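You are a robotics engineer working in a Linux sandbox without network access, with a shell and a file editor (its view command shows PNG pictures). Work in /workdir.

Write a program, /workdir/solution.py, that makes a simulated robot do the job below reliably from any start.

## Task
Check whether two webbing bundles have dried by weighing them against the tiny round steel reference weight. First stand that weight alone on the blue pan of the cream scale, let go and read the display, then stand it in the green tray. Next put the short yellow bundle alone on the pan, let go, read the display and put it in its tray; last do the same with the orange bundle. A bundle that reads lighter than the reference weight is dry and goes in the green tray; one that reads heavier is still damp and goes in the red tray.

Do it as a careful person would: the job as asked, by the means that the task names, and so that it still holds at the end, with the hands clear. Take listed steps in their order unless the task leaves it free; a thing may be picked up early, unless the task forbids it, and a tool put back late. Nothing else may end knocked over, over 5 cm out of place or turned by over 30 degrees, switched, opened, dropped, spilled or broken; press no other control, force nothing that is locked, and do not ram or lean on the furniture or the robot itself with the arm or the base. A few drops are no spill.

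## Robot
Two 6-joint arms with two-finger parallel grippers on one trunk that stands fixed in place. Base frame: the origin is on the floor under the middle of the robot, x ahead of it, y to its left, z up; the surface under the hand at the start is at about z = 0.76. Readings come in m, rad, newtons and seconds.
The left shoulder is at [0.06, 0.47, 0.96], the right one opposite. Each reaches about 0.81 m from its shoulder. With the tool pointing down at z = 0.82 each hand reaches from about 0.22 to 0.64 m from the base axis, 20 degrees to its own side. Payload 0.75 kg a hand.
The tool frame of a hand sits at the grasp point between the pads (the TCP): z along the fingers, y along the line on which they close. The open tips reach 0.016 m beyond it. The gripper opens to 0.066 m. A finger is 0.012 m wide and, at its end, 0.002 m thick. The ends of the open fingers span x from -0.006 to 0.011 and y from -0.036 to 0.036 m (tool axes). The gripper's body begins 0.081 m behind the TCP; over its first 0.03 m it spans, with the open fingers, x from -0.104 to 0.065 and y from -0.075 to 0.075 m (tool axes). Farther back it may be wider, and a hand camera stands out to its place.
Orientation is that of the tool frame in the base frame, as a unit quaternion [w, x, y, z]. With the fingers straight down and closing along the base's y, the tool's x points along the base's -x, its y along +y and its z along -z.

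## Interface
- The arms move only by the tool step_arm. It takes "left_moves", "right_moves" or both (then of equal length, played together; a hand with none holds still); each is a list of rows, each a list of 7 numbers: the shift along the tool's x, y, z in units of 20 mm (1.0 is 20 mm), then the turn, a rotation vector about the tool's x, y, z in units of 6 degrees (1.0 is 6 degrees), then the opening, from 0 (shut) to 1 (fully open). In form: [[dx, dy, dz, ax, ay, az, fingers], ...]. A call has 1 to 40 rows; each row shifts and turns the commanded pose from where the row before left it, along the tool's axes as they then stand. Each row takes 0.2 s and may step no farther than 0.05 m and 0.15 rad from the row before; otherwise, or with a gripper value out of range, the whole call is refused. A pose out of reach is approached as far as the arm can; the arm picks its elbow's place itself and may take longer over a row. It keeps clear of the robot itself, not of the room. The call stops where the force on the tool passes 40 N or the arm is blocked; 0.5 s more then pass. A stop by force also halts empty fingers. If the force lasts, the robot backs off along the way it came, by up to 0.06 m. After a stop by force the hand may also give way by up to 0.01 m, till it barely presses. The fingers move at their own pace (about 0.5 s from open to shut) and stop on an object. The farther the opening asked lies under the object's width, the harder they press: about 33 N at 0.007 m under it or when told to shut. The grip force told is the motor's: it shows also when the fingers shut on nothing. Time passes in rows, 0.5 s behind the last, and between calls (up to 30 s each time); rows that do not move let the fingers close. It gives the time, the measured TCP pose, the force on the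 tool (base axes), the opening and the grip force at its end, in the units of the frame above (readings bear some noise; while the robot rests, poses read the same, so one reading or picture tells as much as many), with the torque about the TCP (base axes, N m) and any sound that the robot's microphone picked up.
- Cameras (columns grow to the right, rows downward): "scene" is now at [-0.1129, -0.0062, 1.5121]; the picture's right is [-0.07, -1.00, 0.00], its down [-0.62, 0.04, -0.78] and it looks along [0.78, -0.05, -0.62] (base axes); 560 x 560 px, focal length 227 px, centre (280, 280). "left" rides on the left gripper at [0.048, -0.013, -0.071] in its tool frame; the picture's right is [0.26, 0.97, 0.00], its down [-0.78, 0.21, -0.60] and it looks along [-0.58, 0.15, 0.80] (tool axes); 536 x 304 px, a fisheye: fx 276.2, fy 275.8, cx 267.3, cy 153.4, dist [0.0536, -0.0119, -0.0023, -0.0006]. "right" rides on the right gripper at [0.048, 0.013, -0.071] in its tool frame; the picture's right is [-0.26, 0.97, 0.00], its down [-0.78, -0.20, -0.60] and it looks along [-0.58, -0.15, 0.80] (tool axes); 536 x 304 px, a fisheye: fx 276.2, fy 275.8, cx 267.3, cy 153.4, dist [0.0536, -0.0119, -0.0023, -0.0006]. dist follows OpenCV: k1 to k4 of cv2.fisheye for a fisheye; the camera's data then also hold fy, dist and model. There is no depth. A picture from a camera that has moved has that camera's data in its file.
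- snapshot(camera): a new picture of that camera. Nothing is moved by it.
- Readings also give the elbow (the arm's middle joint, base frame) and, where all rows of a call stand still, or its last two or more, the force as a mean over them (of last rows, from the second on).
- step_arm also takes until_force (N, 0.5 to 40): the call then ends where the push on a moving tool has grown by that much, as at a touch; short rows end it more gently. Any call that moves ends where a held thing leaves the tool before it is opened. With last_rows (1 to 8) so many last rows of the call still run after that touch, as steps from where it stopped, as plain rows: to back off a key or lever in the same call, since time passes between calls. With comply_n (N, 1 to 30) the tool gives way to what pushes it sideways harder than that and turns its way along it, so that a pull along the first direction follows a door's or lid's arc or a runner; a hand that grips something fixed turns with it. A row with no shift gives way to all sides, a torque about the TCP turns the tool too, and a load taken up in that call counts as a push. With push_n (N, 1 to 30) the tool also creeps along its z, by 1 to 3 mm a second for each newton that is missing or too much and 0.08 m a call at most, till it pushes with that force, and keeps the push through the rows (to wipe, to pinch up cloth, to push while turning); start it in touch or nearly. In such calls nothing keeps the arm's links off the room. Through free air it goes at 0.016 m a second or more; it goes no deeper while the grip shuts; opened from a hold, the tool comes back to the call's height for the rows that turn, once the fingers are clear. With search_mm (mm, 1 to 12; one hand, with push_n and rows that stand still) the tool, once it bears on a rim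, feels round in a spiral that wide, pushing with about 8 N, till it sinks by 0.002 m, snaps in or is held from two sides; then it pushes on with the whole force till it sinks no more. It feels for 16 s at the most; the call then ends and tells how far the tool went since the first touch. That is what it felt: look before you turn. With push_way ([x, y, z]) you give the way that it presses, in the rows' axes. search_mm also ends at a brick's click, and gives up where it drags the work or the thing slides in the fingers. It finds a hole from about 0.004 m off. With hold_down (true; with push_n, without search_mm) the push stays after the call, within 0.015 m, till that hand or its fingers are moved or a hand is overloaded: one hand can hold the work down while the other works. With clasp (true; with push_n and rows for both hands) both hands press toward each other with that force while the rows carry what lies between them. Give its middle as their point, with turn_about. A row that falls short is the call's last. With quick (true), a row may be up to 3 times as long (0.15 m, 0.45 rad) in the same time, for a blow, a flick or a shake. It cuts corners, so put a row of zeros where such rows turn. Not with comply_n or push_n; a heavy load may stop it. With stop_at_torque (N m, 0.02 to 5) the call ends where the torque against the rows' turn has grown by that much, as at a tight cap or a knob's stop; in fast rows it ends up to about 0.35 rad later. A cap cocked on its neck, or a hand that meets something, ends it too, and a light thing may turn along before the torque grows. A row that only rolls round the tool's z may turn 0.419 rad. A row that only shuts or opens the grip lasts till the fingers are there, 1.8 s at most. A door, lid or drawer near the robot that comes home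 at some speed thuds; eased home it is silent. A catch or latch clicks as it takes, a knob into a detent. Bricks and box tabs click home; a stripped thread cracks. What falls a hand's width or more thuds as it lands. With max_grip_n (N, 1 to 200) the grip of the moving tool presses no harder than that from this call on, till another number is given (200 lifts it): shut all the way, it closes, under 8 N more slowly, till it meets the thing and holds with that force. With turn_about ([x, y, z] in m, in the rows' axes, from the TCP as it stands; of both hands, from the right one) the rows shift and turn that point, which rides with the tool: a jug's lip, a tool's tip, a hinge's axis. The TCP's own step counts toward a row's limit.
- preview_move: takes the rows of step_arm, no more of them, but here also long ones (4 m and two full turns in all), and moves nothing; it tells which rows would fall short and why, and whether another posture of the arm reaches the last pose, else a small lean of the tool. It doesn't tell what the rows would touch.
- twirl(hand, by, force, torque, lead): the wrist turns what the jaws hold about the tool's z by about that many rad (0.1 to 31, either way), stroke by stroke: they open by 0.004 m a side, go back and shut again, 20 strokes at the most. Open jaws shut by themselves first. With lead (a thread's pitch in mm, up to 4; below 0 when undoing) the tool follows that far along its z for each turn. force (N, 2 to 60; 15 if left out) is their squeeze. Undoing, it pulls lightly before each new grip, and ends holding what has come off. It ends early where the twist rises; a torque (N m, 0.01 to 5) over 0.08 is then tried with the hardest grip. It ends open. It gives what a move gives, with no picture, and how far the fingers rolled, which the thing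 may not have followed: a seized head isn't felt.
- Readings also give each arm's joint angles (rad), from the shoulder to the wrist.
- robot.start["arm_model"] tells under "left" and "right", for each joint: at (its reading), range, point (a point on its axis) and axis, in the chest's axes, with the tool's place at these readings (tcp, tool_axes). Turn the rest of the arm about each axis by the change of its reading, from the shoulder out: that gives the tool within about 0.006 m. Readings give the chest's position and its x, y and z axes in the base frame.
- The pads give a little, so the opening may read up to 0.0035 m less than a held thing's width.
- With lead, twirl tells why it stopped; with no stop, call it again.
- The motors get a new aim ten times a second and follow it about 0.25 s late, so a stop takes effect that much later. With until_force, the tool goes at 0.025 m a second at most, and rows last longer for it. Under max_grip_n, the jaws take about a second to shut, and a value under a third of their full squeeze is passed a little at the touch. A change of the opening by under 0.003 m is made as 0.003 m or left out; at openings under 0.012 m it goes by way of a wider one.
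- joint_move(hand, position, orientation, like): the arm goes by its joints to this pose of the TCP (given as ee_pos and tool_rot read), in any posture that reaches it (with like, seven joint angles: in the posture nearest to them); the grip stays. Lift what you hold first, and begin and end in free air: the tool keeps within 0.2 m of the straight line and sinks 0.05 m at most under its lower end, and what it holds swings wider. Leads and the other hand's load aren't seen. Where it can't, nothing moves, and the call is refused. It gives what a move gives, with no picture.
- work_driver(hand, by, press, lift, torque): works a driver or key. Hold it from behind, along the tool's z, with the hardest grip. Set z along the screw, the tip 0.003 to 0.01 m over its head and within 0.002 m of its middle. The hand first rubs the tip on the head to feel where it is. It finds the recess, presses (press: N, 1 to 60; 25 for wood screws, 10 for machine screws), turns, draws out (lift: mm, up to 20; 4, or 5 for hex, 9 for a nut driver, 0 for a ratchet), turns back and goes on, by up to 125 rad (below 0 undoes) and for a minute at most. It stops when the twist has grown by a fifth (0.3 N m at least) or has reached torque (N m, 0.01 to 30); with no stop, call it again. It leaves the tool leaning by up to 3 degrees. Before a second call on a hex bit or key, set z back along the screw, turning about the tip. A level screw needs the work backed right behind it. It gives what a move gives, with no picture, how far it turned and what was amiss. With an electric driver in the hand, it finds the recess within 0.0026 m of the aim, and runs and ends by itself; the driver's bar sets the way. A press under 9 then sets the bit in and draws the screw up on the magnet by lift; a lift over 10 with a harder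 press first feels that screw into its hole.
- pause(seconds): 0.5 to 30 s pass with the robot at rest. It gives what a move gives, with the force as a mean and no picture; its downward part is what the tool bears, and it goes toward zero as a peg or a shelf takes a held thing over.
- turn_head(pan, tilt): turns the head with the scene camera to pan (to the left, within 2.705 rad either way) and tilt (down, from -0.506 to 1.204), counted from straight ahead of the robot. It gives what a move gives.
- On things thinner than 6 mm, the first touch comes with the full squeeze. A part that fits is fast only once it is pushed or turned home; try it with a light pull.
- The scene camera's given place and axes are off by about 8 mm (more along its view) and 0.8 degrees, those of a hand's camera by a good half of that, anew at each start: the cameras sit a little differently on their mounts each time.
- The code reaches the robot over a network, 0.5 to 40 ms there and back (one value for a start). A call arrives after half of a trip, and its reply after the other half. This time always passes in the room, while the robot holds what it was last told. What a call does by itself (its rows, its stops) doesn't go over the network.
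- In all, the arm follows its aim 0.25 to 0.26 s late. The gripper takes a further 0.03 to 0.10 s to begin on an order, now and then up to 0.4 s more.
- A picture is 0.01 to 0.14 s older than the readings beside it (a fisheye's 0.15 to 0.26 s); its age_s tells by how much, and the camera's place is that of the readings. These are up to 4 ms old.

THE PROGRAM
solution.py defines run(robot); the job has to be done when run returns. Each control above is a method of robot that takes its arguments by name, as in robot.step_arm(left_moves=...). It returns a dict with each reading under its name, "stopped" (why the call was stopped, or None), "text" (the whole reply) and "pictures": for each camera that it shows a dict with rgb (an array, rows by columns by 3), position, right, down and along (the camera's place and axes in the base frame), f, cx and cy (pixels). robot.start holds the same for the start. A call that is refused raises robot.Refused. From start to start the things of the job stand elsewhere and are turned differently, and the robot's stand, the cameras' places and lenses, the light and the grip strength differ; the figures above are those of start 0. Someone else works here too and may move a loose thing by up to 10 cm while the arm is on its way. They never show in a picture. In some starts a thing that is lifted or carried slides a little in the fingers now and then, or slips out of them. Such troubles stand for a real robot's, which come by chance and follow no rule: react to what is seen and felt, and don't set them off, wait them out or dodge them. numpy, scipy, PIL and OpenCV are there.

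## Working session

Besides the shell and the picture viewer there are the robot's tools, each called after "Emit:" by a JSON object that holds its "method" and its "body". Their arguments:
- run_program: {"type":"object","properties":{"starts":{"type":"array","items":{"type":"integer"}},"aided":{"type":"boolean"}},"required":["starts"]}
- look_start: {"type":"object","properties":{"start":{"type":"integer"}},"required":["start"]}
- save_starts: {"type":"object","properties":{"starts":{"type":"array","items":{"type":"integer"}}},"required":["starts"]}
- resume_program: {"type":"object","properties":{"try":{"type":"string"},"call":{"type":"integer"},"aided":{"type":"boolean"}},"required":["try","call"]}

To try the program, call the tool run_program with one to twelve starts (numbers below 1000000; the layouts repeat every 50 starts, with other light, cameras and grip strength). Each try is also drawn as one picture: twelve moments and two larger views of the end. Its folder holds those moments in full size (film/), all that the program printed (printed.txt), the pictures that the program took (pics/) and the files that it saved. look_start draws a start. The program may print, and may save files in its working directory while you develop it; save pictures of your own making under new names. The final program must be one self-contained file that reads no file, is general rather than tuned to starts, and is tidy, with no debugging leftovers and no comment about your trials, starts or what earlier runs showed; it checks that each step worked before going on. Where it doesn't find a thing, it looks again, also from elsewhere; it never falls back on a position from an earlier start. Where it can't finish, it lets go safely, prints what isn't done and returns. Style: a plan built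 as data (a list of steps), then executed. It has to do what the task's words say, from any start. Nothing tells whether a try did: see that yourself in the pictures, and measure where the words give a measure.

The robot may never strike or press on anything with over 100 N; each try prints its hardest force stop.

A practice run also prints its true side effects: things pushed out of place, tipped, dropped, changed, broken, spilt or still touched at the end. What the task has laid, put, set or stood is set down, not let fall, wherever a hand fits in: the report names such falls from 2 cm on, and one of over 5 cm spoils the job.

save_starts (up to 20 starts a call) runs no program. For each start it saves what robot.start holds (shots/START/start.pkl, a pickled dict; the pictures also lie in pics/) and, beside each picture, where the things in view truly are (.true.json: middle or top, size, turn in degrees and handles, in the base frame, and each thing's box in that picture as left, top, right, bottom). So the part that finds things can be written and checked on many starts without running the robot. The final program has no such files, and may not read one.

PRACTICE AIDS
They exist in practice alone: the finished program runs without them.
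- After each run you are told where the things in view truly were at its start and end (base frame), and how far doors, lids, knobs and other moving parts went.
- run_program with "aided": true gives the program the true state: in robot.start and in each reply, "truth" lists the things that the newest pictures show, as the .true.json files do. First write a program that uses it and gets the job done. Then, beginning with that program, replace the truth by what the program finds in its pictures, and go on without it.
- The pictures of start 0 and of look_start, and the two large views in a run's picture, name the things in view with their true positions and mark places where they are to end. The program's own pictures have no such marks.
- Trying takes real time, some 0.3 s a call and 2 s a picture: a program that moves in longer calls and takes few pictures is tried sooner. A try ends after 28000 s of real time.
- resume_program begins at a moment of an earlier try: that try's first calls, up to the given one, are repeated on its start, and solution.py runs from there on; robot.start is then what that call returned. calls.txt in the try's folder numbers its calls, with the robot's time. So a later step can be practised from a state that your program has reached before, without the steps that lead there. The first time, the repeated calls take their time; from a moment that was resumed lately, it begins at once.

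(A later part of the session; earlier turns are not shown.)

Emit:
{"method": "run_program", "body": {"starts": [4,9,14,20,27,46], "aided": true}}

```text
start 4: the program ran to its end; ended at 423 s after 252 calls; force stops 0; side effects: none; picture: runs/009_start4/film.png
truly, at the start (base frame, m): check weight middle [0.321, -0.439, 0.78], turned -124.0 degrees; counting scale pan top [0.58, 0.042, 0.864], turned -90.0 degrees; green pass tray top [0.45, -0.28, 0.764], turned 90.0 degrees; webbing bundle middle [0.475, -0.455, 0.772], turned 170.0 degrees; webbing bundle middle [0.332, 0.343, 0.775], turned 84.0 degrees; red reject tray top [0.52, 0.33, 0.764], turned 90.0 degrees; counting scale tare button middle [0.383, -0.048, 0.829], slid to -0.0 (shut 0.0, open 0.004); pass tray middle [0.45, -0.28, 0.79], turned 90.0 degrees; counting scale middle [0.525, 0.042, 0.812], turned -90.0 degrees; webbing bundle middle [0.679, -0.28, 0.864], turned 92.0 degrees
truly, at the end (base frame, m): check weight middle [0.45, -0.202, 0.784], turned -105.0 degrees; counting scale pan top [0.58, 0.042, 0.864], turned -90.0 degrees; green pass tray top [0.453, -0.277, 0.764], turned 90.0 degrees; webbing bundle middle [0.413, -0.255, 0.776], turned -76.0 degrees; webbing bundle middle [0.525, 0.337, 0.779], turned -90.0 degrees; red reject tray top [0.52, 0.33, 0.764], turned 90.0 degrees; pass tray middle [0.453, -0.277, 0.79], turned 90.0 degrees; reject tray middle [0.52, 0.33, 0.79], turned 90.0 degrees
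truly, parts that move: counting scale tare button slides from 0 (shut) to 4 (open) mm: -0 at the start, -0 to -0 on the way, -0 at the end
6.6] op66.0
 #219   look65 orange ok change [0.7 0.2 0.3] [-0.1 0.0 -0.0] true-err [-3.3 4.4 -0.0] z0.879 -0.8  0.0s
 #220 l move [0.562 0.132 0.904] h0 t20 r-0 err [-0.6 -0.2 1.2] rot [-0.1 0.0 0.1] F[3.2 -5.0 7.1] op66.0
 #221 l move [0.562 0.132 0.89 ] h0 t20 r-0 err [0.3 -0.8 1.3] rot [-0.2 -0.0 0.1] F[2.4 -3.3 5.8] op66.0
 #223 l move [0.562 0.132 0.921] h-0 t20 r0 err [-0.6 0.3 -11.1] rot [-0.4 0.6 0.0] F[0.4 0.6 -9.8] op55.1
 #224   look66 orange ok change [-0.0 0.6 -2.7] [-0.4 2.0 0.4] true-err [-3.5 6.5 -1.9] z0.897 -0.3  0.0s
 #225 l trav [0.518 0.347 0.883] h-91 t22 r0 err [0.3 0.3 0.4] rot [-0.2 0.5 0.2] F[2.7 -0.9 4.2] op55.1
 #226   look67 orange ok change [-0.2 0.0 0.1] [-0.3 0.0 -0.0] true-err [-4.4 -1.7 -0.4] z0.870 -1.3  0.1s
 #227 l move [0.518 0.347 0.813] h-91 t22 r1 err [0.3 -0.3 -0.9] rot [-0.0 0.3 0.2] F[3.2 -0.8 5.7] op55.1
 #235 let go [0.52  0.346 0.793] h-92 t22 r2 thing [0.522 0.334 0.764] tilt 0.7
 #237 l move [0.521 0.345 0.833] h-92 t22 r2 err [2.0 0.4 4.9] rot [-0.5 0.0 0.2] F[0.4 -0.1 -9.2] op66.0
 #238   look68 orange ok change [4.2 -1.6 2.4] [-0.0 -2.0 -0.6] true-err [-4.5 1.2 -0.2] z0.779 -0.7  0.1s
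orange: set down, red
 #239 l trav [0.414 0.342 0.915] h-15 t10 r0 err [0.8 -0.2 2.1] rot [-0.1 -0.6 0.0] F[10.9 -3.3 0.0] op66.0
 #240   look69 orange ok change [-7.4 3.8 3.0] [0.5 0.6 0.9] true-err [-1.9 2.4 -0.2] z0.779 -0.3  0.1s
 #242   look70 orange ok change [-0.2 0.4 -0.0] [-0.0 -0.0 -0.1] true-err [-1.5 2.5 -0.2] z0.779 -0.4  0.1s
 #243 l trav [0.27 0.42 1.08] h-0 t0 r0 err [-3.2 -1.9 2.2] rot [0.5 -1.0 0.3] F[4.0 -2.4 -1.9] op66.0
 #244 r trav [ 0.331 -0.281  0.887] h30 t10 r0 err [1.8 1.1 7.2] rot [-0.1 -1.0 0.0] F[2.2 0.5 4.0] op66.0
 #245   look71 yellow ok change [2.9 -5.2 -4.2] [-0.7 -0.0 -0.7] true-err [-2.4 -1.2 0.6] z0.776 0.2  0.1s
 #247   look72 yellow ok change [0.1 0.1 0.1] [0.1 0.0 -0.0] true-err [-2.3 -1.2 0.6] z0.776 0.2  0.1s
 #248 r trav [ 0.422 -0.218  0.861] h45 t10 r0 err [-1.2 -0.3 4.2] rot [0.1 -0.4 0.2] F[-11.1 -8.4 -0.9] op66.0
 #249   look73 weight ok change [0.9 -5.1 1.2] [0.6 -0.2 0.6] true-err [-1.8 -0.8 0.1] z0.784 [(0.02, 0.71), (3.3, 0.95)] 0.2s
 #251   look74 weight ok change [-0.6 -0.1 0.2] [0.1 0.1 0.0] true-err [-2.0 -0.9 0.1] z0.784 [(0.02, 0.71), (2.7, 0.95)] 0.2s
 #252 r trav [ 0.27 -0.42  1.08] h-0 t0 r0 err [0.1 0.9 3.5] rot [-0.3 -0.7 -0.2] F[5.6 2.1 1.3] op66.0
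Done: weight in the green tray, yellow in the green tray, orange in the red tray
calls 252 pictures 75 time 422.9

start 9: the program ran to its end; ended at 299 s after 186 calls; force stops 0; side effects: none; picture: runs/009_start9/film.png
truly, at the start (base frame, m): check weight middle [0.397, -0.499, 0.78], turned 85.0 degrees; counting scale pan top [0.58, 0.042, 0.864], turned -90.0 degrees; green pass tray top [0.45, -0.28, 0.764], turned 90.0 degrees; webbing bundle middle [0.512, -0.492, 0.772], turned -85.0 degrees; webbing bundle middle [0.314, 0.389, 0.775], turned -89.0 degrees; red reject tray top [0.52, 0.33, 0.764], turned 90.0 degrees; counting scale tare button middle [0.383, -0.048, 0.829], slid to -0.0 (shut 0.0, open 0.004); counting scale middle [0.525, 0.042, 0.812], turned -90.0 degrees; pass tray middle [0.45, -0.28, 0.79], turned 90.0 degrees; reject tray middle [0.52, 0.33, 0.79], turned 90.0 degrees
truly, at the end (base frame, m): check weight middle [0.464, -0.205, 0.784], turned 134.0 degrees; counting scale pan top [0.58, 0.043, 0.864], turned -90.0 degrees; green pass tray top [0.451, -0.279, 0.764], turned 90.0 degrees; webbing bundle middle [0.561, -0.489, 0.772], turned -88.0 degrees; webbing bundle middle [0.314, 0.389, 0.775], turned -89.0 degrees; red reject tray top [0.52, 0.33, 0.764], turned 90.0 degrees; pass tray middle [0.451, -0.279, 0.79], turned 90.0 degrees; reject tray middle [0.52, 0.33, 0.79], turned 90.0 degrees
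truly, parts that move: counting scale tare button slides from 0 (shut) to 4 (open) mm: -0 at the start, -0 to -0 on the way, -0 at the end
ge [551.2 -476.4 765.9] [-0.6 -0.3 90.2] true-err [-12.8 14.4 0.5] z0.772 -1.9  0.1s
 #156 r trav [ 0.463 -0.458  0.887] h-0 t10 r0 err [1.6 -0.8 3.7] rot [0.2 -0.8 0.1] F[8.2 -1.0 3.5] op65.8
 #157   look47 yellow ok change [0.3 4.7 -5.6] [1.0 -0.3 -0.4] true-err [-11.9 13.7 0.5] z0.772 -1.7  0.1s
 #159   look48 yellow ok change [0.1 -0.6 -0.5] [0.1 -0.1 0.0] true-err [-11.4 13.8 0.5] z0.772 -1.7  0.1s
setback: no hand can take yellow from where it lies
 #160 r move [ 0.467 -0.46   0.925] h1 t12 r-0 err [-0.1 -0.2 4.4] rot [0.1 -0.6 0.2] F[-0.5 -1.0 -10.7] op65.8
 #162 r trav [ 0.27 -0.42  1.08] h-0 t0 r0 err [-0.7 -1.6 4.0] rot [-0.2 -1.5 0.2] F[0.7 -0.2 -1.2] op65.8
 #166 r trav [ 0.466 -0.496  0.943] h-0 t0 r0 err [-1.2 -0.8 3.9] rot [0.1 -0.5 -0.0] F[-9.7 1.2 -1.2] op65.8
 #167   look50 yellow ok change [553.9 -476.6 765.3] [-0.7 -0.3 90.8] true-err [-10.4 14.6 0.5] z0.772 -1.4  0.1s
 #168 r trav [ 0.465 -0.458  0.887] h-0 t10 r0 err [2.8 -2.5 4.0] rot [0.3 -0.8 -0.0] F[6.2 -0.8 1.4] op65.8
 #169   look51 yellow ok change [0.5 4.5 -5.5] [0.9 -0.2 -0.4] true-err [-10.4 13.7 0.5] z0.772 -1.6  0.1s
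 #171   look52 yellow ok change [0.1 -0.4 -0.4] [0.0 -0.0 -0.0] true-err [-10.3 13.8 0.5] z0.772 -1.6  0.1s
setback: no hand can take yellow from where it lies
 #172 r move [ 0.47  -0.462  0.925] h0 t12 r-0 err [0.1 -0.3 4.6] rot [-0.0 -0.6 0.0] F[-2.1 -0.7 -11.7] op65.8
 #174 r trav [ 0.27 -0.42  1.08] h-0 t0 r0 err [0.5 -1.0 4.0] rot [-0.5 -1.5 0.2] F[4.3 -0.4 2.3] op65.8
 #178 r trav [ 0.466 -0.497  0.943] h-0 t0 r0 err [-1.9 0.9 3.0] rot [0.3 -0.2 -0.1] F[-7.1 1.9 -2.2] op65.8
 #179   look54 yellow ok change [554.4 -476.6 765.2] [-0.7 -0.3 90.7] true-err [-10.1 14.6 0.5] z0.772 -1.4  0.1s
 #180 r trav [ 0.465 -0.458  0.887] h-0 t10 r0 err [2.3 -0.4 4.8] rot [0.2 -0.7 -0.2] F[8.3 -1.2 3.2] op65.8
 #181   look55 yellow ok change [1.0 4.4 -5.0] [0.9 -0.1 -0.4] true-err [-10.1 13.7 0.5] z0.772 -1.5  0.1s
 #183   look56 yellow ok change [0.1 -0.5 -0.4] [0.0 -0.0 -0.0] true-err [-10.0 13.7 0.5] z0.772 -1.5  0.1s
setback: no hand can take yellow from where it lies
 #184 r move [ 0.469 -0.461  0.926] h0 t12 r-0 err [0.4 0.0 4.9] rot [0.1 -0.6 0.1] F[0.4 -1.3 -9.5] op65.8
Stopped: no hand can take yellow from where it lies. Not done: put yellow scale; read yellow; sort yellow; put orange scale; read orange; sort orange; finish
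 #186 r trav [ 0.27 -0.42  1.08] h-0 t0 r0 err [-0.9 -0.7 4.0] rot [-0.2 -1.3 0.1] F[1.2 -1.1 -1.9] op65.8
calls 186 pictures 57 time 299.1

start 14: the program ran to its end; ended at 1056 s after 485 calls; force stops 0; side effects: check weight tipped; check weight was dropped, not set down; check weight was let fall 6 cm into its place; picture: runs/009_start14/film.png
truly, at the start (base frame, m): check weight middle [0.34, -0.386, 0.78], turned -131.0 degrees; counting scale pan top [0.58, 0.092, 0.864], turned -90.0 degrees; green pass tray top [0.45, -0.23, 0.764], turned 90.0 degrees; webbing bundle middle [0.475, -0.405, 0.772], turned 170.0 degrees; webbing bundle middle [0.341, 0.433, 0.775], turned -86.0 degrees; red reject tray top [0.52, 0.38, 0.764], turned 90.0 degrees; counting scale tare button middle [0.383, 0.002, 0.829], slid to -0.0 (shut 0.0, open 0.004); pass tray middle [0.45, -0.23, 0.79], turned 90.0 degrees; counting scale middle [0.525, 0.092, 0.812], turned -90.0 degrees
truly, at the end (base frame, m): check weight middle [0.3, -0.387, 0.772], turned -90.0 degrees; counting scale pan top [0.58, 0.092, 0.864], turned -90.0 degrees; green pass tray top [0.45, -0.23, 0.764], turned 90.0 degrees; webbing bundle middle [0.475, -0.405, 0.772], turned 170.0 degrees; webbing bundle middle [0.341, 0.433, 0.775], turned -86.0 degrees; red reject tray top [0.52, 0.38, 0.764], turned 90.0 degrees; pass tray middle [0.45, -0.23, 0.79], turned 90.0 degrees; reject tray middle [0.52, 0.38, 0.79], turned 90.0 degrees; webbing bundle middle [0.649, -0.535, 0.864], turned 88.0 degrees
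truly, parts that move: counting scale tare button slides from 0 (shut) to 4 (open) mm: -0 at the start, -0 to -0 on the way, -0 at the end
rot [0.2 -0.7 -0.3] F[7.5 -7.8 1.9] op66.0
 #466   look196 weight FAIL change [-24.9 -30.2 32.4] [-1.5 1.2 -1.7] true-err [-300.0 387.0 -752.0] z0.772 [(0.004, 0.29)] 0.3s
 #467 l trav [0.388 0.325 0.964] h-45 t0 r0 err [-0.8 0.5 3.4] rot [-0.2 -0.4 -0.0] F[-5.0 2.0 -2.2] op66.0
 #468   look197 weight FAIL change [1.9 -8.0 -0.1] [-0.2 -0.2 -0.0] true-err [-300.0 387.0 -752.0] z0.772 [(0.004, 0.21)] 0.3s
 #469 l trav [0.508 0.325 0.964] h-45 t0 r0 err [-0.8 -0.3 2.6] rot [-0.1 -0.4 -0.0] F[-15.4 4.3 -4.7] op66.0
 #470   look198 weight FAIL change [4.2 -6.2 -0.6] [0.1 -0.2 0.3] true-err [-300.0 387.0 -752.0] z0.772 [(0.004, 0.24)] 0.3s
 #471 l trav [0.256 0.438 0.96 ] h-15 t0 r0 err [2.6 0.5 4.3] rot [-0.4 -1.0 0.3] F[8.4 -1.8 3.9] op66.0
 #472   look199 weight FAIL change [-9.0 14.0 -6.7] [0.7 0.7 0.1] true-err [-300.0 387.0 -752.0] z0.772 [(0.004, 0.31)] 0.3s
 #473 l trav [0.351 0.414 0.945] h-0 t10 r0 err [-1.6 1.7 3.7] rot [0.2 -0.7 0.2] F[-4.0 1.6 -0.8] op66.0
 #474   look200 weight FAIL change [5.2 -5.0 0.3] [-0.3 -0.4 -0.1] true-err [-300.0 387.0 -752.0] z0.772 [(0.004, 0.26)] 0.3s
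 #475 l trav [0.5   0.414 0.964] h-0 t0 r0 err [-1.4 -0.2 3.6] rot [-0.2 -0.7 0.3] F[-14.8 2.1 -4.2] op66.0
 #476   look201 weight FAIL change [4.8 -5.9 3.6] [-0.3 -0.3 -0.1] true-err [-300.0 387.0 -752.0] z0.772 [(0.004, 0.24)] 0.3s
 #477 l trav [0.27  0.551 0.96 ] h15 t0 r0 err [2.3 0.1 4.1] rot [-0.0 -1.0 0.0] F[7.2 1.5 3.3] op66.0
 #478   look202 weight FAIL change [-6.6 0.6 3.4] [-0.0 0.4 0.1] true-err [-300.0 387.0 -752.0] z0.772 [(0.004, 0.37)] 0.2s
 #479 l trav [0.362 0.544 0.941] h15 t10 r0 err [-2.7 -0.2 4.6] rot [-0.1 -0.5 -0.0] F[-7.9 0.1 -3.0] op66.0
 #480   look203 weight FAIL change [1.1 -0.4 -0.3] [0.0 -0.1 -0.2] true-err [-300.0 387.0 -752.0] z0.772 [(0.004, 0.27)] 0.2s
 #481 l trav [0.51  0.551 0.96 ] h15 t0 r0 err [-0.3 -0.2 5.0] rot [-0.0 -0.3 0.2] F[-15.6 -2.1 -5.2] op66.0
 #482   look204 weight FAIL change [5.7 -2.2 -0.2] [-0.1 -0.3 -0.0] true-err [-300.0 387.0 -752.0] z0.772 [(0.004, 0.29)] 0.2s
setback: weight is not to be seen
 #483 l move [0.509 0.552 0.993] h15 t0 r0 err [0.5 -0.0 2.1] rot [-0.1 -0.1 0.0] F[-0.9 0.4 -8.8] op66.0
Stopped: weight is not to be seen. Not done: put weight scale; read weight; put weight green; put yellow scale; read yellow; sort yellow; put orange scale; read orange; sort orange; finish
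 #485 l trav [0.27 0.42 1.08] h-0 t0 r0 err [0.6 1.2 4.4] rot [0.1 -1.1 0.1] F[7.5 -0.9 6.9] op66.0
calls 485 pictures 205 time 1056.3

start 20: the program ran to its end; ended at 420 s after 255 calls; force stops 0; side effects: webbing bundle tipped; picture: runs/009_start20/film.png
truly, at the start (base frame, m): check weight middle [0.338, -0.472, 0.78], turned 47.0 degrees; counting scale pan top [0.58, 0.042, 0.864], turned -90.0 degrees; green pass tray top [0.45, -0.28, 0.764], turned 90.0 degrees; webbing bundle middle [0.462, -0.484, 0.772], turned -152.0 degrees; webbing bundle middle [0.357, 0.352, 0.775], turned -89.0 degrees; red reject tray top [0.52, 0.33, 0.764], turned 90.0 degrees; counting scale tare button middle [0.383, -0.048, 0.829], slid to -0.0 (shut 0.0, open 0.004); counting scale middle [0.525, 0.042, 0.812], turned -90.0 degrees; pass tray middle [0.45, -0.28, 0.79], turned 90.0 degrees
truly, at the end (base frame, m): check weight middle [0.466, -0.202, 0.784], turned 46.0 degrees; counting scale pan top [0.58, 0.042, 0.864], turned -90.0 degrees; green pass tray top [0.452, -0.278, 0.764], turned 90.0 degrees; webbing bundle middle [0.428, -0.266, 0.776], turned -60.0 degrees; webbing bundle middle [0.509, 0.246, 0.84], turned -90.0 degrees; red reject tray top [0.522, 0.329, 0.764], turned 90.0 degrees; pass tray middle [0.452, -0.278, 0.79], turned 90.0 degrees; reject tray middle [0.522, 0.329, 0.79], turned 90.0 degrees
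truly, parts that move: counting scale tare button slides from 0 (shut) to 4 (open) mm: -0 at the start, -0 to -0 on the way, -0 at the end
] h-0 t0 r0 err [-1.4 -0.7 5.9] rot [0.3 -1.2 -0.2] F[2.2 -0.1 0.2] op65.7
 #228 l trav [0.486 0.3   0.951] h-30 t0 r0 err [-1.6 1.5 5.7] rot [-0.1 -0.6 -0.4] F[-6.1 2.2 -0.1] op65.7
 #229   look69 orange FAIL change [2.6 2.6 -2.0] [-0.1 -0.1 -0.2] true-err [-509.0 -246.0 -825.0] z0.840 -90.0  0.2s
 #230 l trav [0.27 0.42 1.08] h-0 t0 r0 err [-1.0 -0.4 5.7] rot [0.3 -1.2 -0.2] F[4.2 -1.2 2.7] op65.7
 #234 l trav [0.488 0.282 0.951] h-15 t0 r0 err [-1.6 -1.4 4.6] rot [0.1 -0.4 0.1] F[-9.5 3.3 -1.8] op65.7
 #235   look71 orange ok change [506.8 196.5 863.4] [-0.0 0.5 98.9] true-err [-3.1 -49.6 39.0] z0.840 8.7  0.2s
 #236 l trav [0.402 0.235 1.017] h-30 t10 r0 err [0.7 0.8 2.1] rot [0.0 -0.3 -0.1] F[8.3 -4.2 1.8] op65.7
 #237   look72 orange ok change [2.9 10.3 2.7] [0.2 0.1 25.8] true-err [-14.3 -45.8 39.0] z0.840 34.6  0.2s
 #239   look73 orange ok change [-0.0 0.1 0.2] [0.1 0.0 0.0] true-err [-14.4 -45.8 39.0] z0.840 34.6  0.1s
orange: set down, red
 #240 l trav [0.391 0.239 1.017] h-30 t10 r0 err [0.3 -0.7 3.6] rot [0.1 -0.5 -0.1] F[7.2 -5.5 3.2] op65.7
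 #241   look74 orange ok change [0.5 0.7 0.0] [0.1 -0.0 0.2] true-err [-14.8 -45.9 39.0] z0.840 34.8  0.1s
 #243   look75 orange ok change [0.1 0.1 0.2] [0.0 0.0 0.2] true-err [-15.0 -45.8 39.0] z0.840 34.9  0.1s
 #244 l trav [0.27 0.42 1.08] h-0 t0 r0 err [-1.1 -0.5 4.9] rot [0.4 -1.3 -0.2] F[7.8 -0.9 6.5] op65.7
 #245 r trav [ 0.347 -0.442  0.909] h30 t0 r0 err [2.7 -1.1 8.2] rot [0.4 -0.6 0.1] F[-2.4 -0.4 3.6] op65.4
 #246   look76 yellow FAIL change [3.1 1.0 -0.3] [0.2 -0.2 0.7] true-err [-12.9 -158.1 0.5] z0.776 -1.0  0.1s
 #247 r trav [ 0.386 -0.462  0.918] h75 t-10 r0 err [0.1 -0.1 3.4] rot [0.6 -0.2 0.3] F[-6.4 -0.8 -3.7] op65.4
 #248   look77 yellow ok change [141.3 -86.4 0.5] [-0.0 0.1 1.0] true-err [-7.1 7.9 0.5] z0.776 0.2  0.1s
 #250   look78 yellow ok change [0.0 0.3 0.0] [0.1 0.1 -0.1] true-err [-7.0 8.3 0.5] z0.776 0.0  0.1s
 #251 r trav [ 0.422 -0.208  0.869] h30 t10 r0 err [1.7 0.1 4.4] rot [-0.2 -0.4 0.1] F[2.9 1.8 2.6] op65.4
 #252   look79 weight ok change [-0.9 2.3 -1.8] [0.4 0.3 0.2] true-err [-7.7 6.9 0.1] z0.784 [(0.02, 0.66), (2.7, 0.95)] 0.2s
 #254   look80 weight ok change [0.1 0.1 0.2] [0.1 0.0 0.0] true-err [-7.5 7.0 0.1] z0.784 [(0.02, 0.67), (2.2, 0.95)] 0.2s
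 #255 r trav [ 0.27 -0.42  1.08] h-0 t0 r0 err [1.2 -1.0 4.5] rot [-0.5 -1.1 0.2] F[5.9 2.8 1.9] op65.4
Done: weight in the green tray, yellow in the green tray, orange in the red tray
calls 255 pictures 81 time 419.6

start 27: the program ran to its end; ended at 1176 s after 554 calls; force stops 0; side effects: check weight tipped; check weight was let fall 3 cm into its place; picture: runs/009_start27/film.png
truly, at the start (base frame, m): check weight middle [0.312, -0.402, 0.78], turned 177.0 degrees; counting scale pan top [0.58, 0.042, 0.864], turned -90.0 degrees; green pass tray top [0.45, -0.28, 0.764], turned 90.0 degrees; webbing bundle middle [0.475, -0.455, 0.772], turned 170.0 degrees; webbing bundle middle [0.32, 0.379, 0.775], turned -85.0 degrees; red reject tray top [0.52, 0.33, 0.764], turned 90.0 degrees; counting scale tare button middle [0.383, -0.048, 0.829], slid to -0.0 (shut 0.0, open 0.004); counting scale middle [0.525, 0.042, 0.812], turned -90.0 degrees; reject tray middle [0.52, 0.33, 0.79], turned 90.0 degrees; pass tray middle [0.45, -0.28, 0.79], turned 90.0 degrees
truly, at the end (base frame, m): check weight middle [0.525, -0.094, 0.876], turned 152.0 degrees; counting scale pan top [0.58, 0.043, 0.864], turned -90.0 degrees; green pass tray top [0.45, -0.278, 0.764], turned 89.0 degrees; webbing bundle middle [0.475, -0.455, 0.772], turned 170.0 degrees; webbing bundle middle [0.32, 0.379, 0.775], turned -85.0 degrees; red reject tray top [0.52, 0.33, 0.764], turned 90.0 degrees; pass tray middle [0.45, -0.278, 0.79], turned 89.0 degrees; reject tray middle [0.52, 0.33, 0.79], turned 90.0 degrees; counting scale tare button middle [0.383, -0.047, 0.829], slid to -0.0 (shut 0.0, open 0.004)
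truly, parts that move: counting scale tare button slides from 0 (shut) to 4 (open) mm: -0 at the start, -0 to -0 on the way, -0 at the end
.317 0.941] h-30 t10 r0 err [-0.8 0.1 1.1] rot [0.1 -0.7 0.0] F[3.2 -2.3 0.8] op65.9
 #535   look210 weight FAIL change [-14.5 -3.1 5.7] [0.4 1.4 0.1] true-err [-525.0 94.0 -856.0] z0.876 [(0.004, 0.26)] 0.3s
 #536 l trav [0.498 0.279 0.959] h-15 t0 r0 err [-0.9 1.4 2.0] rot [0.2 -0.3 -0.2] F[-7.9 3.4 -2.2] op65.9
 #537   look211 weight FAIL change [0.7 -26.0 13.3] [-0.1 -0.5 0.7] true-err [-525.0 94.0 -856.0] z0.876 [(0.004, 0.21)] 0.3s
 #538 l trav [0.26  0.303 0.955] h-30 t0 r0 err [1.7 0.3 2.6] rot [0.5 -0.7 -0.1] F[5.8 -4.8 1.6] op65.9
 #539   look212 weight FAIL change [0.2 36.8 -20.2] [1.8 0.1 1.4] true-err [-525.0 94.0 -856.0] z0.876 [(0.004, 0.3)] 0.3s
 #540 l trav [0.353 0.415 0.941] h-0 t10 r0 err [-0.6 -1.1 0.7] rot [0.2 -0.1 -0.1] F[4.1 -1.5 -1.7] op65.9
 #541   look213 weight FAIL change [16.4 -27.2 4.9] [-0.9 -0.6 0.1] true-err [-525.0 94.0 -856.0] z0.876 [(0.004, 0.33)] 0.4s
 #542 l trav [0.501 0.415 0.959] h-0 t0 r0 err [0.1 -0.3 3.8] rot [0.2 -0.8 -0.1] F[-14.0 2.7 -4.2] op65.9
 #543   look214 weight FAIL change [7.5 -10.0 4.4] [-0.5 -0.5 -0.3] true-err [-525.0 94.0 -856.0] z0.876 [(0.004, 0.18)] 0.3s
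 #544 l trav [0.258 0.439 0.955] h-15 t0 r0 err [1.7 -0.0 2.0] rot [0.3 -1.0 -0.4] F[8.5 -3.6 1.3] op65.9
 #545   look215 weight FAIL change [-20.9 13.2 0.8] [0.9 1.6 0.8] true-err [-525.0 94.0 -856.0] z0.876 [(0.004, 0.39)] 0.3s
 #546 l trav [0.363 0.545 0.937] h15 t10 r0 err [-0.9 -0.1 2.0] rot [0.1 -0.5 -0.1] F[-3.2 -1.9 -1.2] op65.9
 #547   look216 weight FAIL change [-5.1 -4.0 2.3] [-0.2 0.0 -0.5] true-err [-525.0 94.0 -856.0] z0.876 [(0.004, 0.32)] 0.3s
 #548 l trav [0.511 0.553 0.955] h15 t0 r0 err [-0.6 1.2 3.7] rot [0.3 -0.6 -0.1] F[-16.1 -1.5 -3.8] op65.9
 #549   look217 weight FAIL change [29.7 -1.6 -7.0] [0.0 -1.4 0.2] true-err [-525.0 94.0 -856.0] z0.876 [(0.004, 0.27)] 0.2s
 #550 l trav [0.271 0.553 0.955] h15 t0 r0 err [0.2 -0.3 0.4] rot [-0.0 -0.3 -0.2] F[11.5 2.5 2.4] op65.9
 #551   look218 weight FAIL change [-24.1 8.9 3.1] [0.4 1.3 -0.0] true-err [-525.0 94.0 -856.0] z0.876 [(0.004, 0.32)] 0.2s
setback: weight is not to be seen
 #552 l move [0.273 0.549 0.986] h15 t1 r-1 err [-0.8 0.9 4.9] rot [-0.1 -1.0 -0.5] F[2.6 0.0 -7.9] op65.9
Stopped: weight is not to be seen. Not done: put weight green; put yellow scale; read yellow; sort yellow; put orange scale; read orange; sort orange; finish
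 #554 l trav [0.27 0.42 1.08] h-0 t0 r0 err [-1.9 1.2 3.9] rot [0.2 -1.4 0.0] F[-4.6 3.4 -5.2] op65.9
calls 554 pictures 219 time 1176.3

start 46: the program ran to its end; ended at 396 s after 241 calls; force stops 0; side effects: none; picture: runs/009_start46/film.png
truly, at the start (base frame, m): check weight middle [0.401, -0.437, 0.78], turned -139.0 degrees; counting scale pan top [0.58, 0.042, 0.864], turned -90.0 degrees; green pass tray top [0.45, -0.28, 0.764], turned 90.0 degrees; webbing bundle middle [0.433, -0.496, 0.772], turned 0.0 degrees; webbing bundle middle [0.324, 0.357, 0.775], turned 79.0 degrees; red reject tray top [0.52, 0.33, 0.764], turned 90.0 degrees; counting scale tare button middle [0.383, -0.048, 0.829], slid to -0.0 (shut 0.0, open 0.004); counting scale middle [0.525, 0.042, 0.812], turned -90.0 degrees; pass tray middle [0.45, -0.28, 0.79], turned 90.0 degrees; webbing bundle middle [0.679, -0.28, 0.864], turned 92.0 degrees; reject tray middle [0.52, 0.33, 0.79], turned 90.0 degrees; webbing bundle middle [0.679, -0.28, 0.784], turned 90.0 degrees
truly, at the end (base frame, m): check weight middle [0.457, -0.202, 0.784], turned -154.0 degrees; counting scale pan top [0.58, 0.043, 0.864], turned -90.0 degrees; green pass tray top [0.454, -0.277, 0.764], turned 90.0 degrees; webbing bundle middle [0.421, -0.266, 0.776], turned 105.0 degrees; webbing bundle middle [0.55, 0.33, 0.779], turned 90.0 degrees; red reject tray top [0.52, 0.33, 0.764], turned 90.0 degrees; pass tray middle [0.454, -0.277, 0.79], turned 90.0 degrees; reject tray middle [0.52, 0.33, 0.79], turned 90.0 degrees
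truly, parts that move: counting scale tare button slides from 0 (shut) to 4 (open) mm: -0 at the start, -0 to -0 on the way, -0 at the end
 op65.8
 #208   look65 orange ok change [-0.5 -0.1 0.1] [-0.0 0.0 0.0] true-err [-5.0 7.1 -0.0] z0.879 -0.4  0.0s
 #209 l move [0.516 0.056 0.904] h-93 t30 r-0 err [-1.6 -0.6 -1.1] rot [-0.1 -0.3 0.2] F[6.0 -2.6 5.6] op65.8
 #210 l move [0.516 0.056 0.89 ] h-93 t30 r-0 err [-0.3 0.1 2.6] rot [0.0 -0.2 0.2] F[3.4 -1.7 5.5] op65.8
 #212 l move [0.516 0.056 0.922] h-93 t30 r-0 err [-1.3 1.2 -9.7] rot [0.8 0.7 -0.7] F[0.6 0.7 -9.5] op54.9
 #213   look66 orange ok change [1.2 -2.3 -2.7] [0.6 -3.6 1.7] true-err [-3.1 7.6 -2.4] z0.899 1.4  0.0s
 #214 l trav [0.542 0.329 0.885] h-91 t34 r1 err [1.5 1.2 -0.1] rot [-0.1 -0.1 0.5] F[2.9 -1.0 3.6] op54.9
 #215   look67 orange ok change [1.8 -0.2 -0.7] [-0.7 -1.0 0.3] true-err [-6.5 6.3 -3.7] z0.872 1.6  0.1s
 #216 l move [0.542 0.328 0.816] h-90 t35 r-0 err [-2.0 0.8 -2.8] rot [-0.3 0.2 -0.2] F[-11.0 0.3 2.5] op54.9
 #224 let go [0.542 0.328 0.793] h-90 t35 r0 thing [0.544 0.335 0.761] tilt 0.2
 #226 l move [0.542 0.328 0.833] h-90 t35 r0 err [-0.2 -0.3 4.0] rot [-0.1 -0.1 0.1] F[-0.5 -0.9 -8.3] op65.9
 #227   look68 orange ok change [-0.8 3.5 1.1] [1.7 0.7 -2.0] true-err [-3.7 6.1 0.0] z0.779 0.3  0.1s
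orange: set down, red
 #228 l trav [0.436 0.34  0.922] h-15 t10 r0 err [0.2 -0.3 4.0] rot [0.2 -0.5 -0.1] F[6.3 -1.0 0.0] op65.9
 #229   look69 orange ok change [-0.2 -1.8 -0.3] [-0.1 0.2 0.5] true-err [-3.5 5.6 -0.0] z0.779 0.9  0.1s
 #231   look70 orange ok change [-0.0 -0.1 -0.0] [-0.0 0.0 0.0] true-err [-3.4 5.6 -0.0] z0.779 0.9  0.1s
 #232 l trav [0.27 0.42 1.08] h-0 t0 r0 err [-1.0 -2.9 5.5] rot [0.6 -1.5 0.1] F[6.5 0.1 2.7] op65.9
 #233 r trav [ 0.337 -0.288  0.89 ] h30 t10 r0 err [0.6 -0.3 5.9] rot [-0.2 -0.8 0.1] F[-1.7 -1.7 3.2] op65.9
 #234   look71 yellow ok change [-0.1 2.7 -0.7] [0.6 0.2 0.1] true-err [-1.9 3.0 0.4] z0.776 0.2  0.1s
 #236   look72 yellow ok change [0.2 0.2 -0.1] [0.0 0.1 0.0] true-err [-1.7 2.9 0.4] z0.776 0.3  0.1s
 #237 r trav [ 0.427 -0.218  0.864] h45 t10 r0 err [-0.3 -1.2 5.4] rot [-0.1 -0.6 -0.2] F[-6.0 -2.6 1.5] op65.9
 #238   look73 weight ok change [-1.0 1.5 1.8] [-0.4 0.2 -0.3] true-err [-1.5 2.3 0.1] z0.784 [(0.02, 0.65), (2.4, 1.0)] 0.1s
 #240   look74 weight ok change [-0.3 -0.2 0.0] [-0.0 0.1 0.0] true-err [-1.7 2.2 0.1] z0.784 [(0.02, 0.65), (2.7, 1.0)] 0.2s
 #241 r trav [ 0.27 -0.42  1.08] h-0 t0 r0 err [-0.1 1.8 1.3] rot [-0.5 -1.0 -0.3] F[5.1 3.3 1.4] op65.9
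Done: weight in the green tray, yellow in the green tray, orange in the red tray
calls 241 pictures 75 time 396.2
```

```bash
cd /workdir && for s in 14 27; do echo == $s; grep -n -m1 -B22 -A6 -E "slipped|not come|!!" runs/009_start$s/printed.txt | cut -c1-210; done
```

```text
== 14
4- survey {'yellow': '[484.0 -412.8]', 'orange': '[354.2 428.5]', 'green': '[459.1 -234.1]', 'red': '[531.9 375.1]', 'scale': '[534.2 87.4]'} [('[240.0 -1091.9]', '[760.0 -691.9]'), ('[583.9 -681.7]', '[757.1 -
5- #11 r trav [ 0.27 -0.42  1.08] h-0 t0 r0 err [-0.1 1.1 3.2] rot [-0.3 -0.9 -0.0] F[6.6 3.2 4.5] op66.0
6- #15 r trav [ 0.245 -0.384  0.958] h15 t0 r0 err [0.5 -0.4 3.6] rot [0.2 -0.6 0.2] F[6.0 1.8 1.7] op66.0
7- #16   look4 weight ok change [346.7 -389.2 761.9] [-0.4 -0.1 -0.2] true-err [5.6 -0.5 -0.0] z0.780 [(0.004, 0.48), (3.2, 0.85)] 0.3s
8- #17 r trav [ 0.322 -0.388  0.872] h15 t0 r0 err [0.8 -0.1 5.7] rot [0.0 -1.0 -0.3] F[-2.4 0.2 2.4] op66.0
9- #18   look5 weight ok change [-0.2 -2.4 -0.8] [-0.2 -0.1 0.1] true-err [5.0 -0.1 -0.0] z0.780 [(0.02, 0.53), (3.8, 0.875)] 0.2s
10- #20   look6 weight ok change [0.1 0.0 -0.1] [-0.0 -0.1 0.0] true-err [4.9 0.0 -0.1] z0.780 [(0.02, 0.56), (3.7, 0.85)] 0.2s
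11- grip weight right [ 0.344 -0.388  0.785] h75 t27 r0 op56 gap16 off-0
12- #21 r trav [ 0.341 -0.437  0.858] h90 t20 r0 err [-1.0 -0.0 1.0] rot [0.3 0.1 -0.2] F[-4.2 1.2 -3.9] op66.0
13- #22   look7 weight ok change [2.4 -5.6 -1.4] [-0.6 -0.7 0.2] true-err [4.6 0.2 -0.1] z0.780 [(0.02, 0.68), (3.5, 0.95)] 0.2s
14- #24   look8 weight ok change [-0.4 0.0 -0.1] [-0.0 0.0 -0.0] true-err [4.4 0.2 -0.1] z0.780 [(0.02, 0.72), (2.9, 0.975)] 0.2s
15- grip weight right [ 0.344 -0.388  0.785] h75 t27 r0 op56 gap16 off-0
16- #25 r trav [ 0.337 -0.412  0.871] h75 t27 r0 err [2.0 -0.4 3.0] rot [0.8 -0.2 -0.8] F[9.2 -0.8 0.6] op66.0
17- #27   look9 weight ok change [0.4 0.6 0.6] [0.2 -0.1 -0.0] true-err [4.3 -0.0 -0.2] z0.780 [(0.02, 0.55), (2.5, 0.925)] 0.1s
18- #28 r move [ 0.344 -0.388  0.841] h75 t27 r0 err [-2.0 0.5 -0.9] rot [-0.1 0.1 -0.1] F[-5.0 -2.0 5.7] op55.9
19- #29   look10 weight ok change [-0.2 -0.1 -0.7] [0.0 0.1 -0.1] true-err [4.1 -0.0 -0.2] z0.780 [(0.02, 0.53), (3.6, 0.925)] 0.1s
20- #30 r move [ 0.344 -0.388  0.826] h75 t27 r0 err [0.7 -1.3 0.5] rot [0.6 0.0 -0.1] F[1.2 0.4 6.5] op55.9
21- #31   look11 weight ok change [-0.3 -0.4 -0.4] [0.0 0.2 -0.2] true-err [4.2 -0.2 -0.2] z0.780 [(0.02, 0.6), (3.7, 0.95)] 0.1s
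22- #32 r move [ 0.344 -0.388  0.81 ] h75 t27 r0 err [0.6 -0.5 0.6] rot [0.2 0.1 -0.2] F[1.9 -2.2 7.1] op55.9
23- #33 r move [ 0.344 -0.388  0.785] h75 t27 r0 err [0.8 -0.6 0.2] rot [-0.1 -0.0 0.1] F[-2.2 0.2 5.2] op55.9
24- #35 r move [ 0.344 -0.389  0.815] h75 t27 r0 err [4.0 -0.2 3.7] rot [0.6 -0.0 -0.6] F[0.2 0.8 -13.3] op22.9
25- #36   look12 weight ok change [0.5 -2.4 -0.3] [-0.8 -0.9 -0.0] true-err [4.4 -1.6 0.3] z0.813 [(0.02, 0.39), (5.5, 0.825)] 0.1s
26:   !! 37 stopped in row 5 (right hand): the held thing left the tool; the commanded pose is now the measured one ['stopped in row 5 (right hand): the held thing left the tool; the commanded pose is now the m
27- #37 let go [ 0.348 -0.389  0.868] h76 t27 r-0 thing [ 0.348 -0.389  0.842] tilt 1.7
28- #37 r trav [ 0.512 -0.008  0.925] h43 t28 r1 err [-164.8 -380.9 -57.2] rot [-13.0 0.8 -28.6] F[2.8 -1.4 2.7] op0.0
29-setback: weight has slipped out of the fingers
30- #38 r move [ 0.348 -0.389  0.92 ] h76 t27 r-0 err [2.0 -0.2 6.1] rot [1.0 -0.2 -0.1] F[2.4 0.3 -11.1] op0.0
31- grip weight right [ 0.348 -0.391  0.786] h75 t27 r0 op56 gap16 off-0
32- #40 r trav [ 0.344 -0.44   0.859] h90 t20 r0 err [1.5 -0.2 4.4] rot [0.6 0.2 -0.1] F[-3.1 1.0 4.2] op0.0
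== 27
38- #58 r move [ 0.494 -0.061  0.938] h29 t11 r-1 err [-0.1 -0.3 -8.9] rot [0.1 0.6 -0.3] F[-18.6 -18.3 -6.9] op56.0
39- #59   look18 weight ok change [0.3 0.8 1.4] [0.1 0.7 0.3] true-err [-3.4 5.4 0.0] z0.884 [(0.02, 0.5), (3.4, 0.925)] 0.1s
40-weight: set down, scale
41- #60 r trav [0.349 0.045 0.933] h60 t20 r0 err [1.1 -2.4 -11.4] rot [0.4 1.0 0.1] F[3.5 6.6 4.6] op56.0
42- #63   look19 scale ok change [0.2 1.8 -6.5] [-0.2 -0.0 0.4]   0.6s
43- #65   look20 scale ok change [0.6 1.1 -0.9] [0.3 -0.0 0.2]   0.6s
44-weight: reads 100 g
45- grip weight right [ 0.492 -0.06   0.889] h44 t20 r0 op56 gap16 off-0
46- #66 r trav [ 0.464 -0.083  0.968] h45 t10 r0 err [1.4 -0.6 0.3] rot [0.2 0.2 -0.1] F[-9.4 -8.1 -5.1] op65.9
47- #67   look21 weight ok change [55.2 76.5 5.2] [-0.2 -0.5 0.8] true-err [-0.5 4.5 0.1] z0.884 [(0.02, 0.02), (0.004, 0.63), (6.1, 0.975)] 0.4s
48- #69   look22 weight ok change [-1.5 -1.4 1.1] [-0.2 -0.2 -0.1] true-err [-1.1 2.7 0.1] z0.884 [(0.02, 0.65), (4.4, 0.975)] 0.1s
49- grip weight right [0.547 0.012 0.889] h45 t34 r0 op56 gap16 off-2
50- #70 r trav [ 0.529 -0.006  0.975] h45 t34 r0 err [1.5 -1.4 2.6] rot [0.2 -0.1 -0.1] F[-1.9 -3.1 1.3] op65.9
51- #72   look23 weight ok change [-1.0 0.2 2.1] [0.1 0.2 0.1] true-err [-0.4 2.3 0.1] z0.884 [(0.02, 0.46), (4.2, 0.775)] 0.1s
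52- #73 r move [0.547 0.011 0.945] h45 t34 r0 err [-3.1 -2.2 -3.1] rot [-0.0 0.6 -0.0] F[-25.3 -25.3 -4.2] op56.0
53- #74   look24 weight ok change [-0.1 0.1 0.2] [0.0 0.0 -0.0] true-err [-0.4 2.3 0.1] z0.884 [(0.02, 0.46), (3.7, 0.9)] 0.1s
54- #75 r move [0.547 0.011 0.93 ] h45 t34 r0 err [0.5 -1.2 1.5] rot [0.1 -0.1 -0.1] F[5.6 7.6 7.2] op56.0
55- #76   look25 weight ok change [-0.4 -0.4 0.1] [-0.1 0.1 -0.0] true-err [-0.4 2.4 0.1] z0.884 [(0.02, 0.55), (4.1, 0.9)] 0.1s
56- #77 r move [0.547 0.011 0.914] h45 t34 r0 err [1.3 -0.7 -0.2] rot [-0.1 0.1 -0.1] F[-3.9 -4.3 3.7] op56.0
57- #78 r move [0.547 0.011 0.889] h45 t34 r0 err [1.1 -0.1 2.3] rot [0.4 -0.0 -0.0] F[5.8 3.7 6.2] op56.0
58- #80 r move [0.548 0.012 0.92 ] h45 t34 r-0 err [-1.7 -1.7 -15.5] rot [0.1 1.4 -0.1] F[-2.9 -2.6 -10.2] op23.0
59- #81   look26 weight ok change [-1.8 -0.3 0.2] [1.3 0.1 0.0] true-err [-1.9 1.9 0.7] z0.898 [(0.02, 0.48), (3.5, 0.85)] 0.1s
60:   !! 82 stopped in row 12 (right hand): the held thing left the tool; the commanded pose is now the measured one ['stopped in row 12 (right hand): the held thing left the tool; the commanded pose is now the
61- #82 let go [ 0.533 -0.092  0.926] h67 t27 r-1 thing [ 0.531 -0.094  0.901] tilt 6.3
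62- #82 r trav [ 0.464 -0.203  0.879] h90 t34 r-1 err [69.7 111.0 46.6] rot [10.8 6.7 19.1] F[10.2 7.3 2.9] op0.0
63-setback: weight has slipped out of the fingers
64- #83 r move [ 0.533 -0.092  0.956] h67 t27 r-1 err [2.2 1.5 14.1] rot [0.7 -1.2 -0.4] F[-0.5 -0.3 -10.2] op0.0
65- grip weight right [ 0.531 -0.094  0.889] h37 t20 r0 op56 gap16 off-1
66- #85 r trav [ 0.503 -0.117  0.968] h45 t10 r0 err [1.3 -0.5 1.4] rot [0.4 -0.1 -0.1] F[-11.7 -9.5 -6.7] op0.0
```

```bash
cd /workdir && for s in 20 9; do echo == $s; grep -n -m1 -B16 -A14 -E "setback|!!" runs/009_start$s/printed.txt | cut -c1-200; done; grep -E "setback|!!" runs/009_start{4,20,46}/printed.txt | cut -c1-250
```

```text
== 20
52- #70 r trav [ 0.458 -0.199  0.88 ] h90 t20 r-1 err [1.0 1.5 2.1] rot [0.4 0.0 0.1] F[2.1 0.3 6.0] op22.8
53- #71   look23 weight ok change [-0.1 0.2 -0.1] [0.2 0.1 0.0] true-err [-6.3 3.6 1.0] z0.876 [(0.02, 0.51), (3.2, 0.875)] 0.1s
54- #72 r move [ 0.458 -0.2    0.811] h90 t20 r-1 err [-0.5 0.5 1.4] rot [-0.0 -0.2 -0.2] F[3.4 1.7 4.4] op22.8
55- #80 let go [ 0.458 -0.198  0.792] h90 t20 r-2 thing [ 0.458 -0.2    0.765] tilt 0.6
56- #82 r move [ 0.458 -0.198  0.842] h90 t20 r-2 err [-0.0 -0.4 4.3] rot [0.4 -0.1 -0.4] F[0.1 0.6 -8.4] op55.9
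57- #83   look24 weight ok change [0.9 1.1 0.4] [-0.3 -0.2 -0.0] true-err [-5.3 4.6 0.0] z0.784 [(0.02, 0.62), (3.1, 0.95)] 0.1s
58-weight: set down, green
59- grip yellow right [ 0.444 -0.488  0.79 ] h22 t30 r9 op66 gap12 off-12
60- #84 r trav [ 0.364 -0.543  0.874] h45 t20 r0 err [2.2 0.6 4.0] rot [0.8 -0.2 -0.6] F[6.4 -3.9 0.3] op55.9
61- #86   look25 yellow ok change [3.3 -7.0 1.6] [-0.3 -0.2 -0.2] true-err [-7.9 2.6 0.7] z0.772 -0.2  0.1s
62- #88   look26 yellow ok change [0.0 -0.1 0.1] [0.0 -0.0 -0.0] true-err [-8.0 2.5 0.7] z0.772 -0.2  0.1s
63- grip yellow right [ 0.444 -0.49   0.79 ] h23 t30 r9 op66 gap12 off-12
64- #89 r trav [ 0.421 -0.499  0.862] h23 t30 r9 err [0.2 0.7 5.0] rot [0.5 -0.4 -0.2] F[-5.6 1.1 1.3] op65.7
65- #90   look27 yellow ok change [0.3 0.2 -0.4] [0.1 0.0 -0.2] true-err [-8.1 2.9 0.8] z0.772 -0.2  0.1s
66- #91 r move [ 0.444 -0.489  0.832] h23 t30 r9 err [-0.8 0.7 1.3] rot [0.1 -0.1 -0.2] F[-11.1 1.4 5.2] op65.7
67- #92   look28 yellow FAIL change [0.0 0.0 -0.0] [0.0 0.0 0.0] true-err [47.9 -9.1 0.8] z0.772 0.8  0.0s
68:setback: yellow is no longer where it was
69- #93 r move [ 0.443 -0.489  0.913] h23 t30 r9 err [1.0 0.1 6.0] rot [0.7 -0.7 -0.0] F[1.5 0.0 -9.7] op65.7
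70- grip yellow right [ 0.444 -0.489  0.79 ] h23 t30 r9 op66 gap12 off-12
71- #95 r trav [ 0.364 -0.545  0.874] h45 t20 r0 err [3.1 0.4 6.6] rot [0.9 -0.3 -0.3] F[2.8 -0.1 -1.9] op65.7
72- #96   look29 yellow ok change [-40.9 37.4 0.2] [0.1 0.1 -0.5] true-err [-5.4 3.8 0.5] z0.772 0.2  0.1s
73- #98   look30 yellow ok change [0.1 -0.1 0.1] [-0.0 -0.0 -0.0] true-err [-5.3 3.8 0.5] z0.772 0.1  0.1s
74- grip yellow right [ 0.391 -0.476  0.79 ] h22 t30 r9 op66 gap12 off-12
75- #99 r trav [ 0.368 -0.486  0.862] h22 t30 r9 err [2.5 -3.3 6.8] rot [0.9 -0.8 -0.6] F[-1.0 0.7 2.0] op65.7
76- #100   look31 yellow ok change [-1.1 0.6 -1.2] [0.1 0.2 -0.0] true-err [-4.9 4.2 0.5] z0.772 0.4  0.1s
77- #101 r move [ 0.391 -0.476  0.832] h22 t30 r9 err [0.6 -0.6 -0.1] rot [0.3 -0.3 -0.0] F[-8.3 1.4 5.9] op65.7
78- #102   look32 yellow ok change [0.2 -0.5 0.3] [-0.1 -0.0 -0.0] true-err [-4.8 4.2 0.5] z0.772 0.4  0.0s
79- #103 r move [ 0.391 -0.476  0.817] h22 t30 r9 err [0.4 -0.6 -0.1] rot [0.1 -0.0 0.0] F[0.7 -1.1 5.9] op65.7
80- #104   look33 yellow ok change [-0.1 -0.0 -0.3] [-0.0 0.1 0.0] true-err [-4.8 4.2 0.5] z0.772 0.4  0.0s
81- #105 r move [ 0.391 -0.476  0.801] h22 t30 r9 err [-1.7 0.1 -0.4] rot [-0.2 0.2 -0.0] F[-0.6 -0.3 6.0] op65.7
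82- #106 r move [ 0.391 -0.476  0.79 ] h22 t30 r9 err [2.2 -0.1 2.1] rot [0.4 -0.2 0.0] F[-3.6 -0.9 7.5] op65.7
== 9
56- #83 r move [ 0.459 -0.205  0.841] h90 t20 r-2 err [2.2 -0.1 5.9] rot [0.8 0.0 0.1] F[-3.3 -1.0 -9.7] op55.9
57- #84   look24 weight ok change [1.7 -0.1 0.9] [-0.1 -0.2 -0.4] true-err [-6.3 0.9 0.1] z0.784 [(0.02, 0.65), (3.5, 0.95)] 0.1s
58-weight: set down, green
59- grip yellow right [ 0.495 -0.465  0.789] h88 t-19 r-14 op66 gap11 off26
60- #85 r trav [ 0.443 -0.526  0.9  ] h45 t0 r0 err [1.0 2.8 2.1] rot [0.4 -0.7 -0.6] F[6.3 0.1 -2.5] op55.9
61- #87   look25 yellow ok change [-1.7 -3.7 1.1] [-0.4 1.0 -0.8] true-err [-11.6 -0.2 0.9] z0.772 -1.6  0.1s
62- #89   look26 yellow ok change [-0.2 0.4 0.6] [0.0 0.2 -0.1] true-err [-12.0 -0.2 0.9] z0.772 -1.7  0.1s
63- grip yellow right [ 0.494 -0.466  0.79 ] h88 t-19 r-14 op66 gap11 off26
64- #90 r trav [ 0.494 -0.491  0.862] h88 t-19 r-14 err [-1.4 0.2 1.3] rot [-0.2 -0.1 0.1] F[1.9 -0.1 6.6] op66.0
65- #91   look27 yellow ok change [-6.6 2.1 0.2] [1.2 1.0 0.1] true-err [-11.9 0.4 1.0] z0.772 -1.7  0.1s
66- #92 r move [ 0.495 -0.466  0.832] h88 t-19 r-14 err [-1.1 0.4 -0.2] rot [-0.2 -0.4 0.0] F[-14.8 -2.1 4.1] op66.0
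67- #93   look28 yellow ok change [-2.1 1.2 4.1] [0.3 0.7 0.5] true-err [-11.5 0.4 1.0] z0.772 -1.7  0.0s
68- #94 r move [ 0.495 -0.466  0.817] h88 t-19 r-13 err [-0.9 -0.2 -0.3] rot [-0.3 0.1 -0.1] F[-0.3 -0.7 6.4] op66.0
69- #95   look29 yellow ok change [-2.0 1.7 1.9] [0.2 0.3 -0.1] true-err [-11.2 0.4 1.0] z0.772 -1.7  0.0s
70- #96 r move [ 0.495 -0.466  0.801] h88 t-19 r-13 err [0.9 0.5 1.4] rot [0.3 -0.3 -0.0] F[5.2 1.8 5.4] op66.0
71- #97 r move [ 0.495 -0.466  0.79 ] h88 t-19 r-13 err [0.7 0.1 0.5] rot [0.3 0.2 0.1] F[4.7 0.3 5.8] op66.0
72:setback: the fingers did not close on yellow
73- #100 r move [ 0.492 -0.465  0.868] h89 t-19 r-13 err [0.3 0.5 3.3] rot [0.3 0.1 0.4] F[-2.6 -1.5 -10.1] op65.8
74- grip yellow right [ 0.495 -0.466  0.79 ] h88 t-19 r-13 op66 gap11 off26
75- #102 r trav [ 0.444 -0.526  0.9  ] h45 t0 r0 err [0.6 1.4 2.4] rot [0.4 -0.1 -0.3] F[-3.0 0.6 -2.9] op65.8
76- #103   look30 yellow ok change [3.2 -52.7 -0.3] [-1.9 -0.3 -6.7] true-err [-13.5 0.7 0.5] z0.772 -2.5  0.1s
77- #105   look31 yellow ok change [0.0 0.2 -0.1] [-0.0 -0.0 0.1] true-err [-13.7 0.6 0.6] z0.772 -2.4  0.1s
78- grip yellow right [ 0.533 -0.527  0.79 ] h91 t10 r-18 op53 gap4 off-39
79- #106 r trav [ 0.533 -0.552  0.864] h91 t10 r-18 err [6.1 1.3 17.1] rot [2.4 -0.1 -1.0] F[-2.6 -1.3 22.3] op65.4
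80- #108   look32 yellow ok change [-8.0 -5.9 4.7] [-1.1 0.1 0.6] true-err [-12.1 0.8 0.6] z0.772 -1.8  0.1s
81- #109 r move [ 0.535 -0.527  0.834] h91 t9 r-18 err [0.7 0.5 0.2] rot [0.0 -0.1 -0.1] F[5.2 -2.3 6.7] op52.4
82- #110   look33 yellow ok change [-2.5 0.9 0.6] [0.1 0.5 0.2] true-err [-11.9 0.9 0.6] z0.772 -1.7  0.0s
83- #111 r move [ 0.535 -0.527  0.819] h91 t9 r-18 err [-0.0 0.6 -0.1] rot [0.4 -0.3 0.2] F[4.6 -0.2 5.3] op52.4
84- #112   look34 yellow ok change [0.1 1.4 0.6] [0.2 0.2 -0.0] true-err [-11.8 1.1 0.6] z0.772 -1.8  0.0s
85- #113 r move [ 0.535 -0.526  0.803] h91 t9 r-18 err [-1.5 -0.7 -1.6] rot [-0.4 0.1 -0.4] F[-2.2 -0.4 4.5] op52.4
86- #114 r move [ 0.535 -0.526  0.79 ] h91 t9 r-18 err [-1.1 -0.6 -0.8] rot [-0.5 0.2 -0.1] F[-2.7 -0.7 5.9] op52.4
runs/009_start4/printed.txt:   !! 107 stopped in row 9 (right hand): the held thing left the tool; the commanded pose is now the measured one ['stopped in row 9 (right hand): the held thing left the tool; the commanded pose is now the measured one']
runs/009_start4/printed.txt:setback: yellow has slipped out of the fingers
runs/009_start20/printed.txt:setback: yellow is no longer where it was
```

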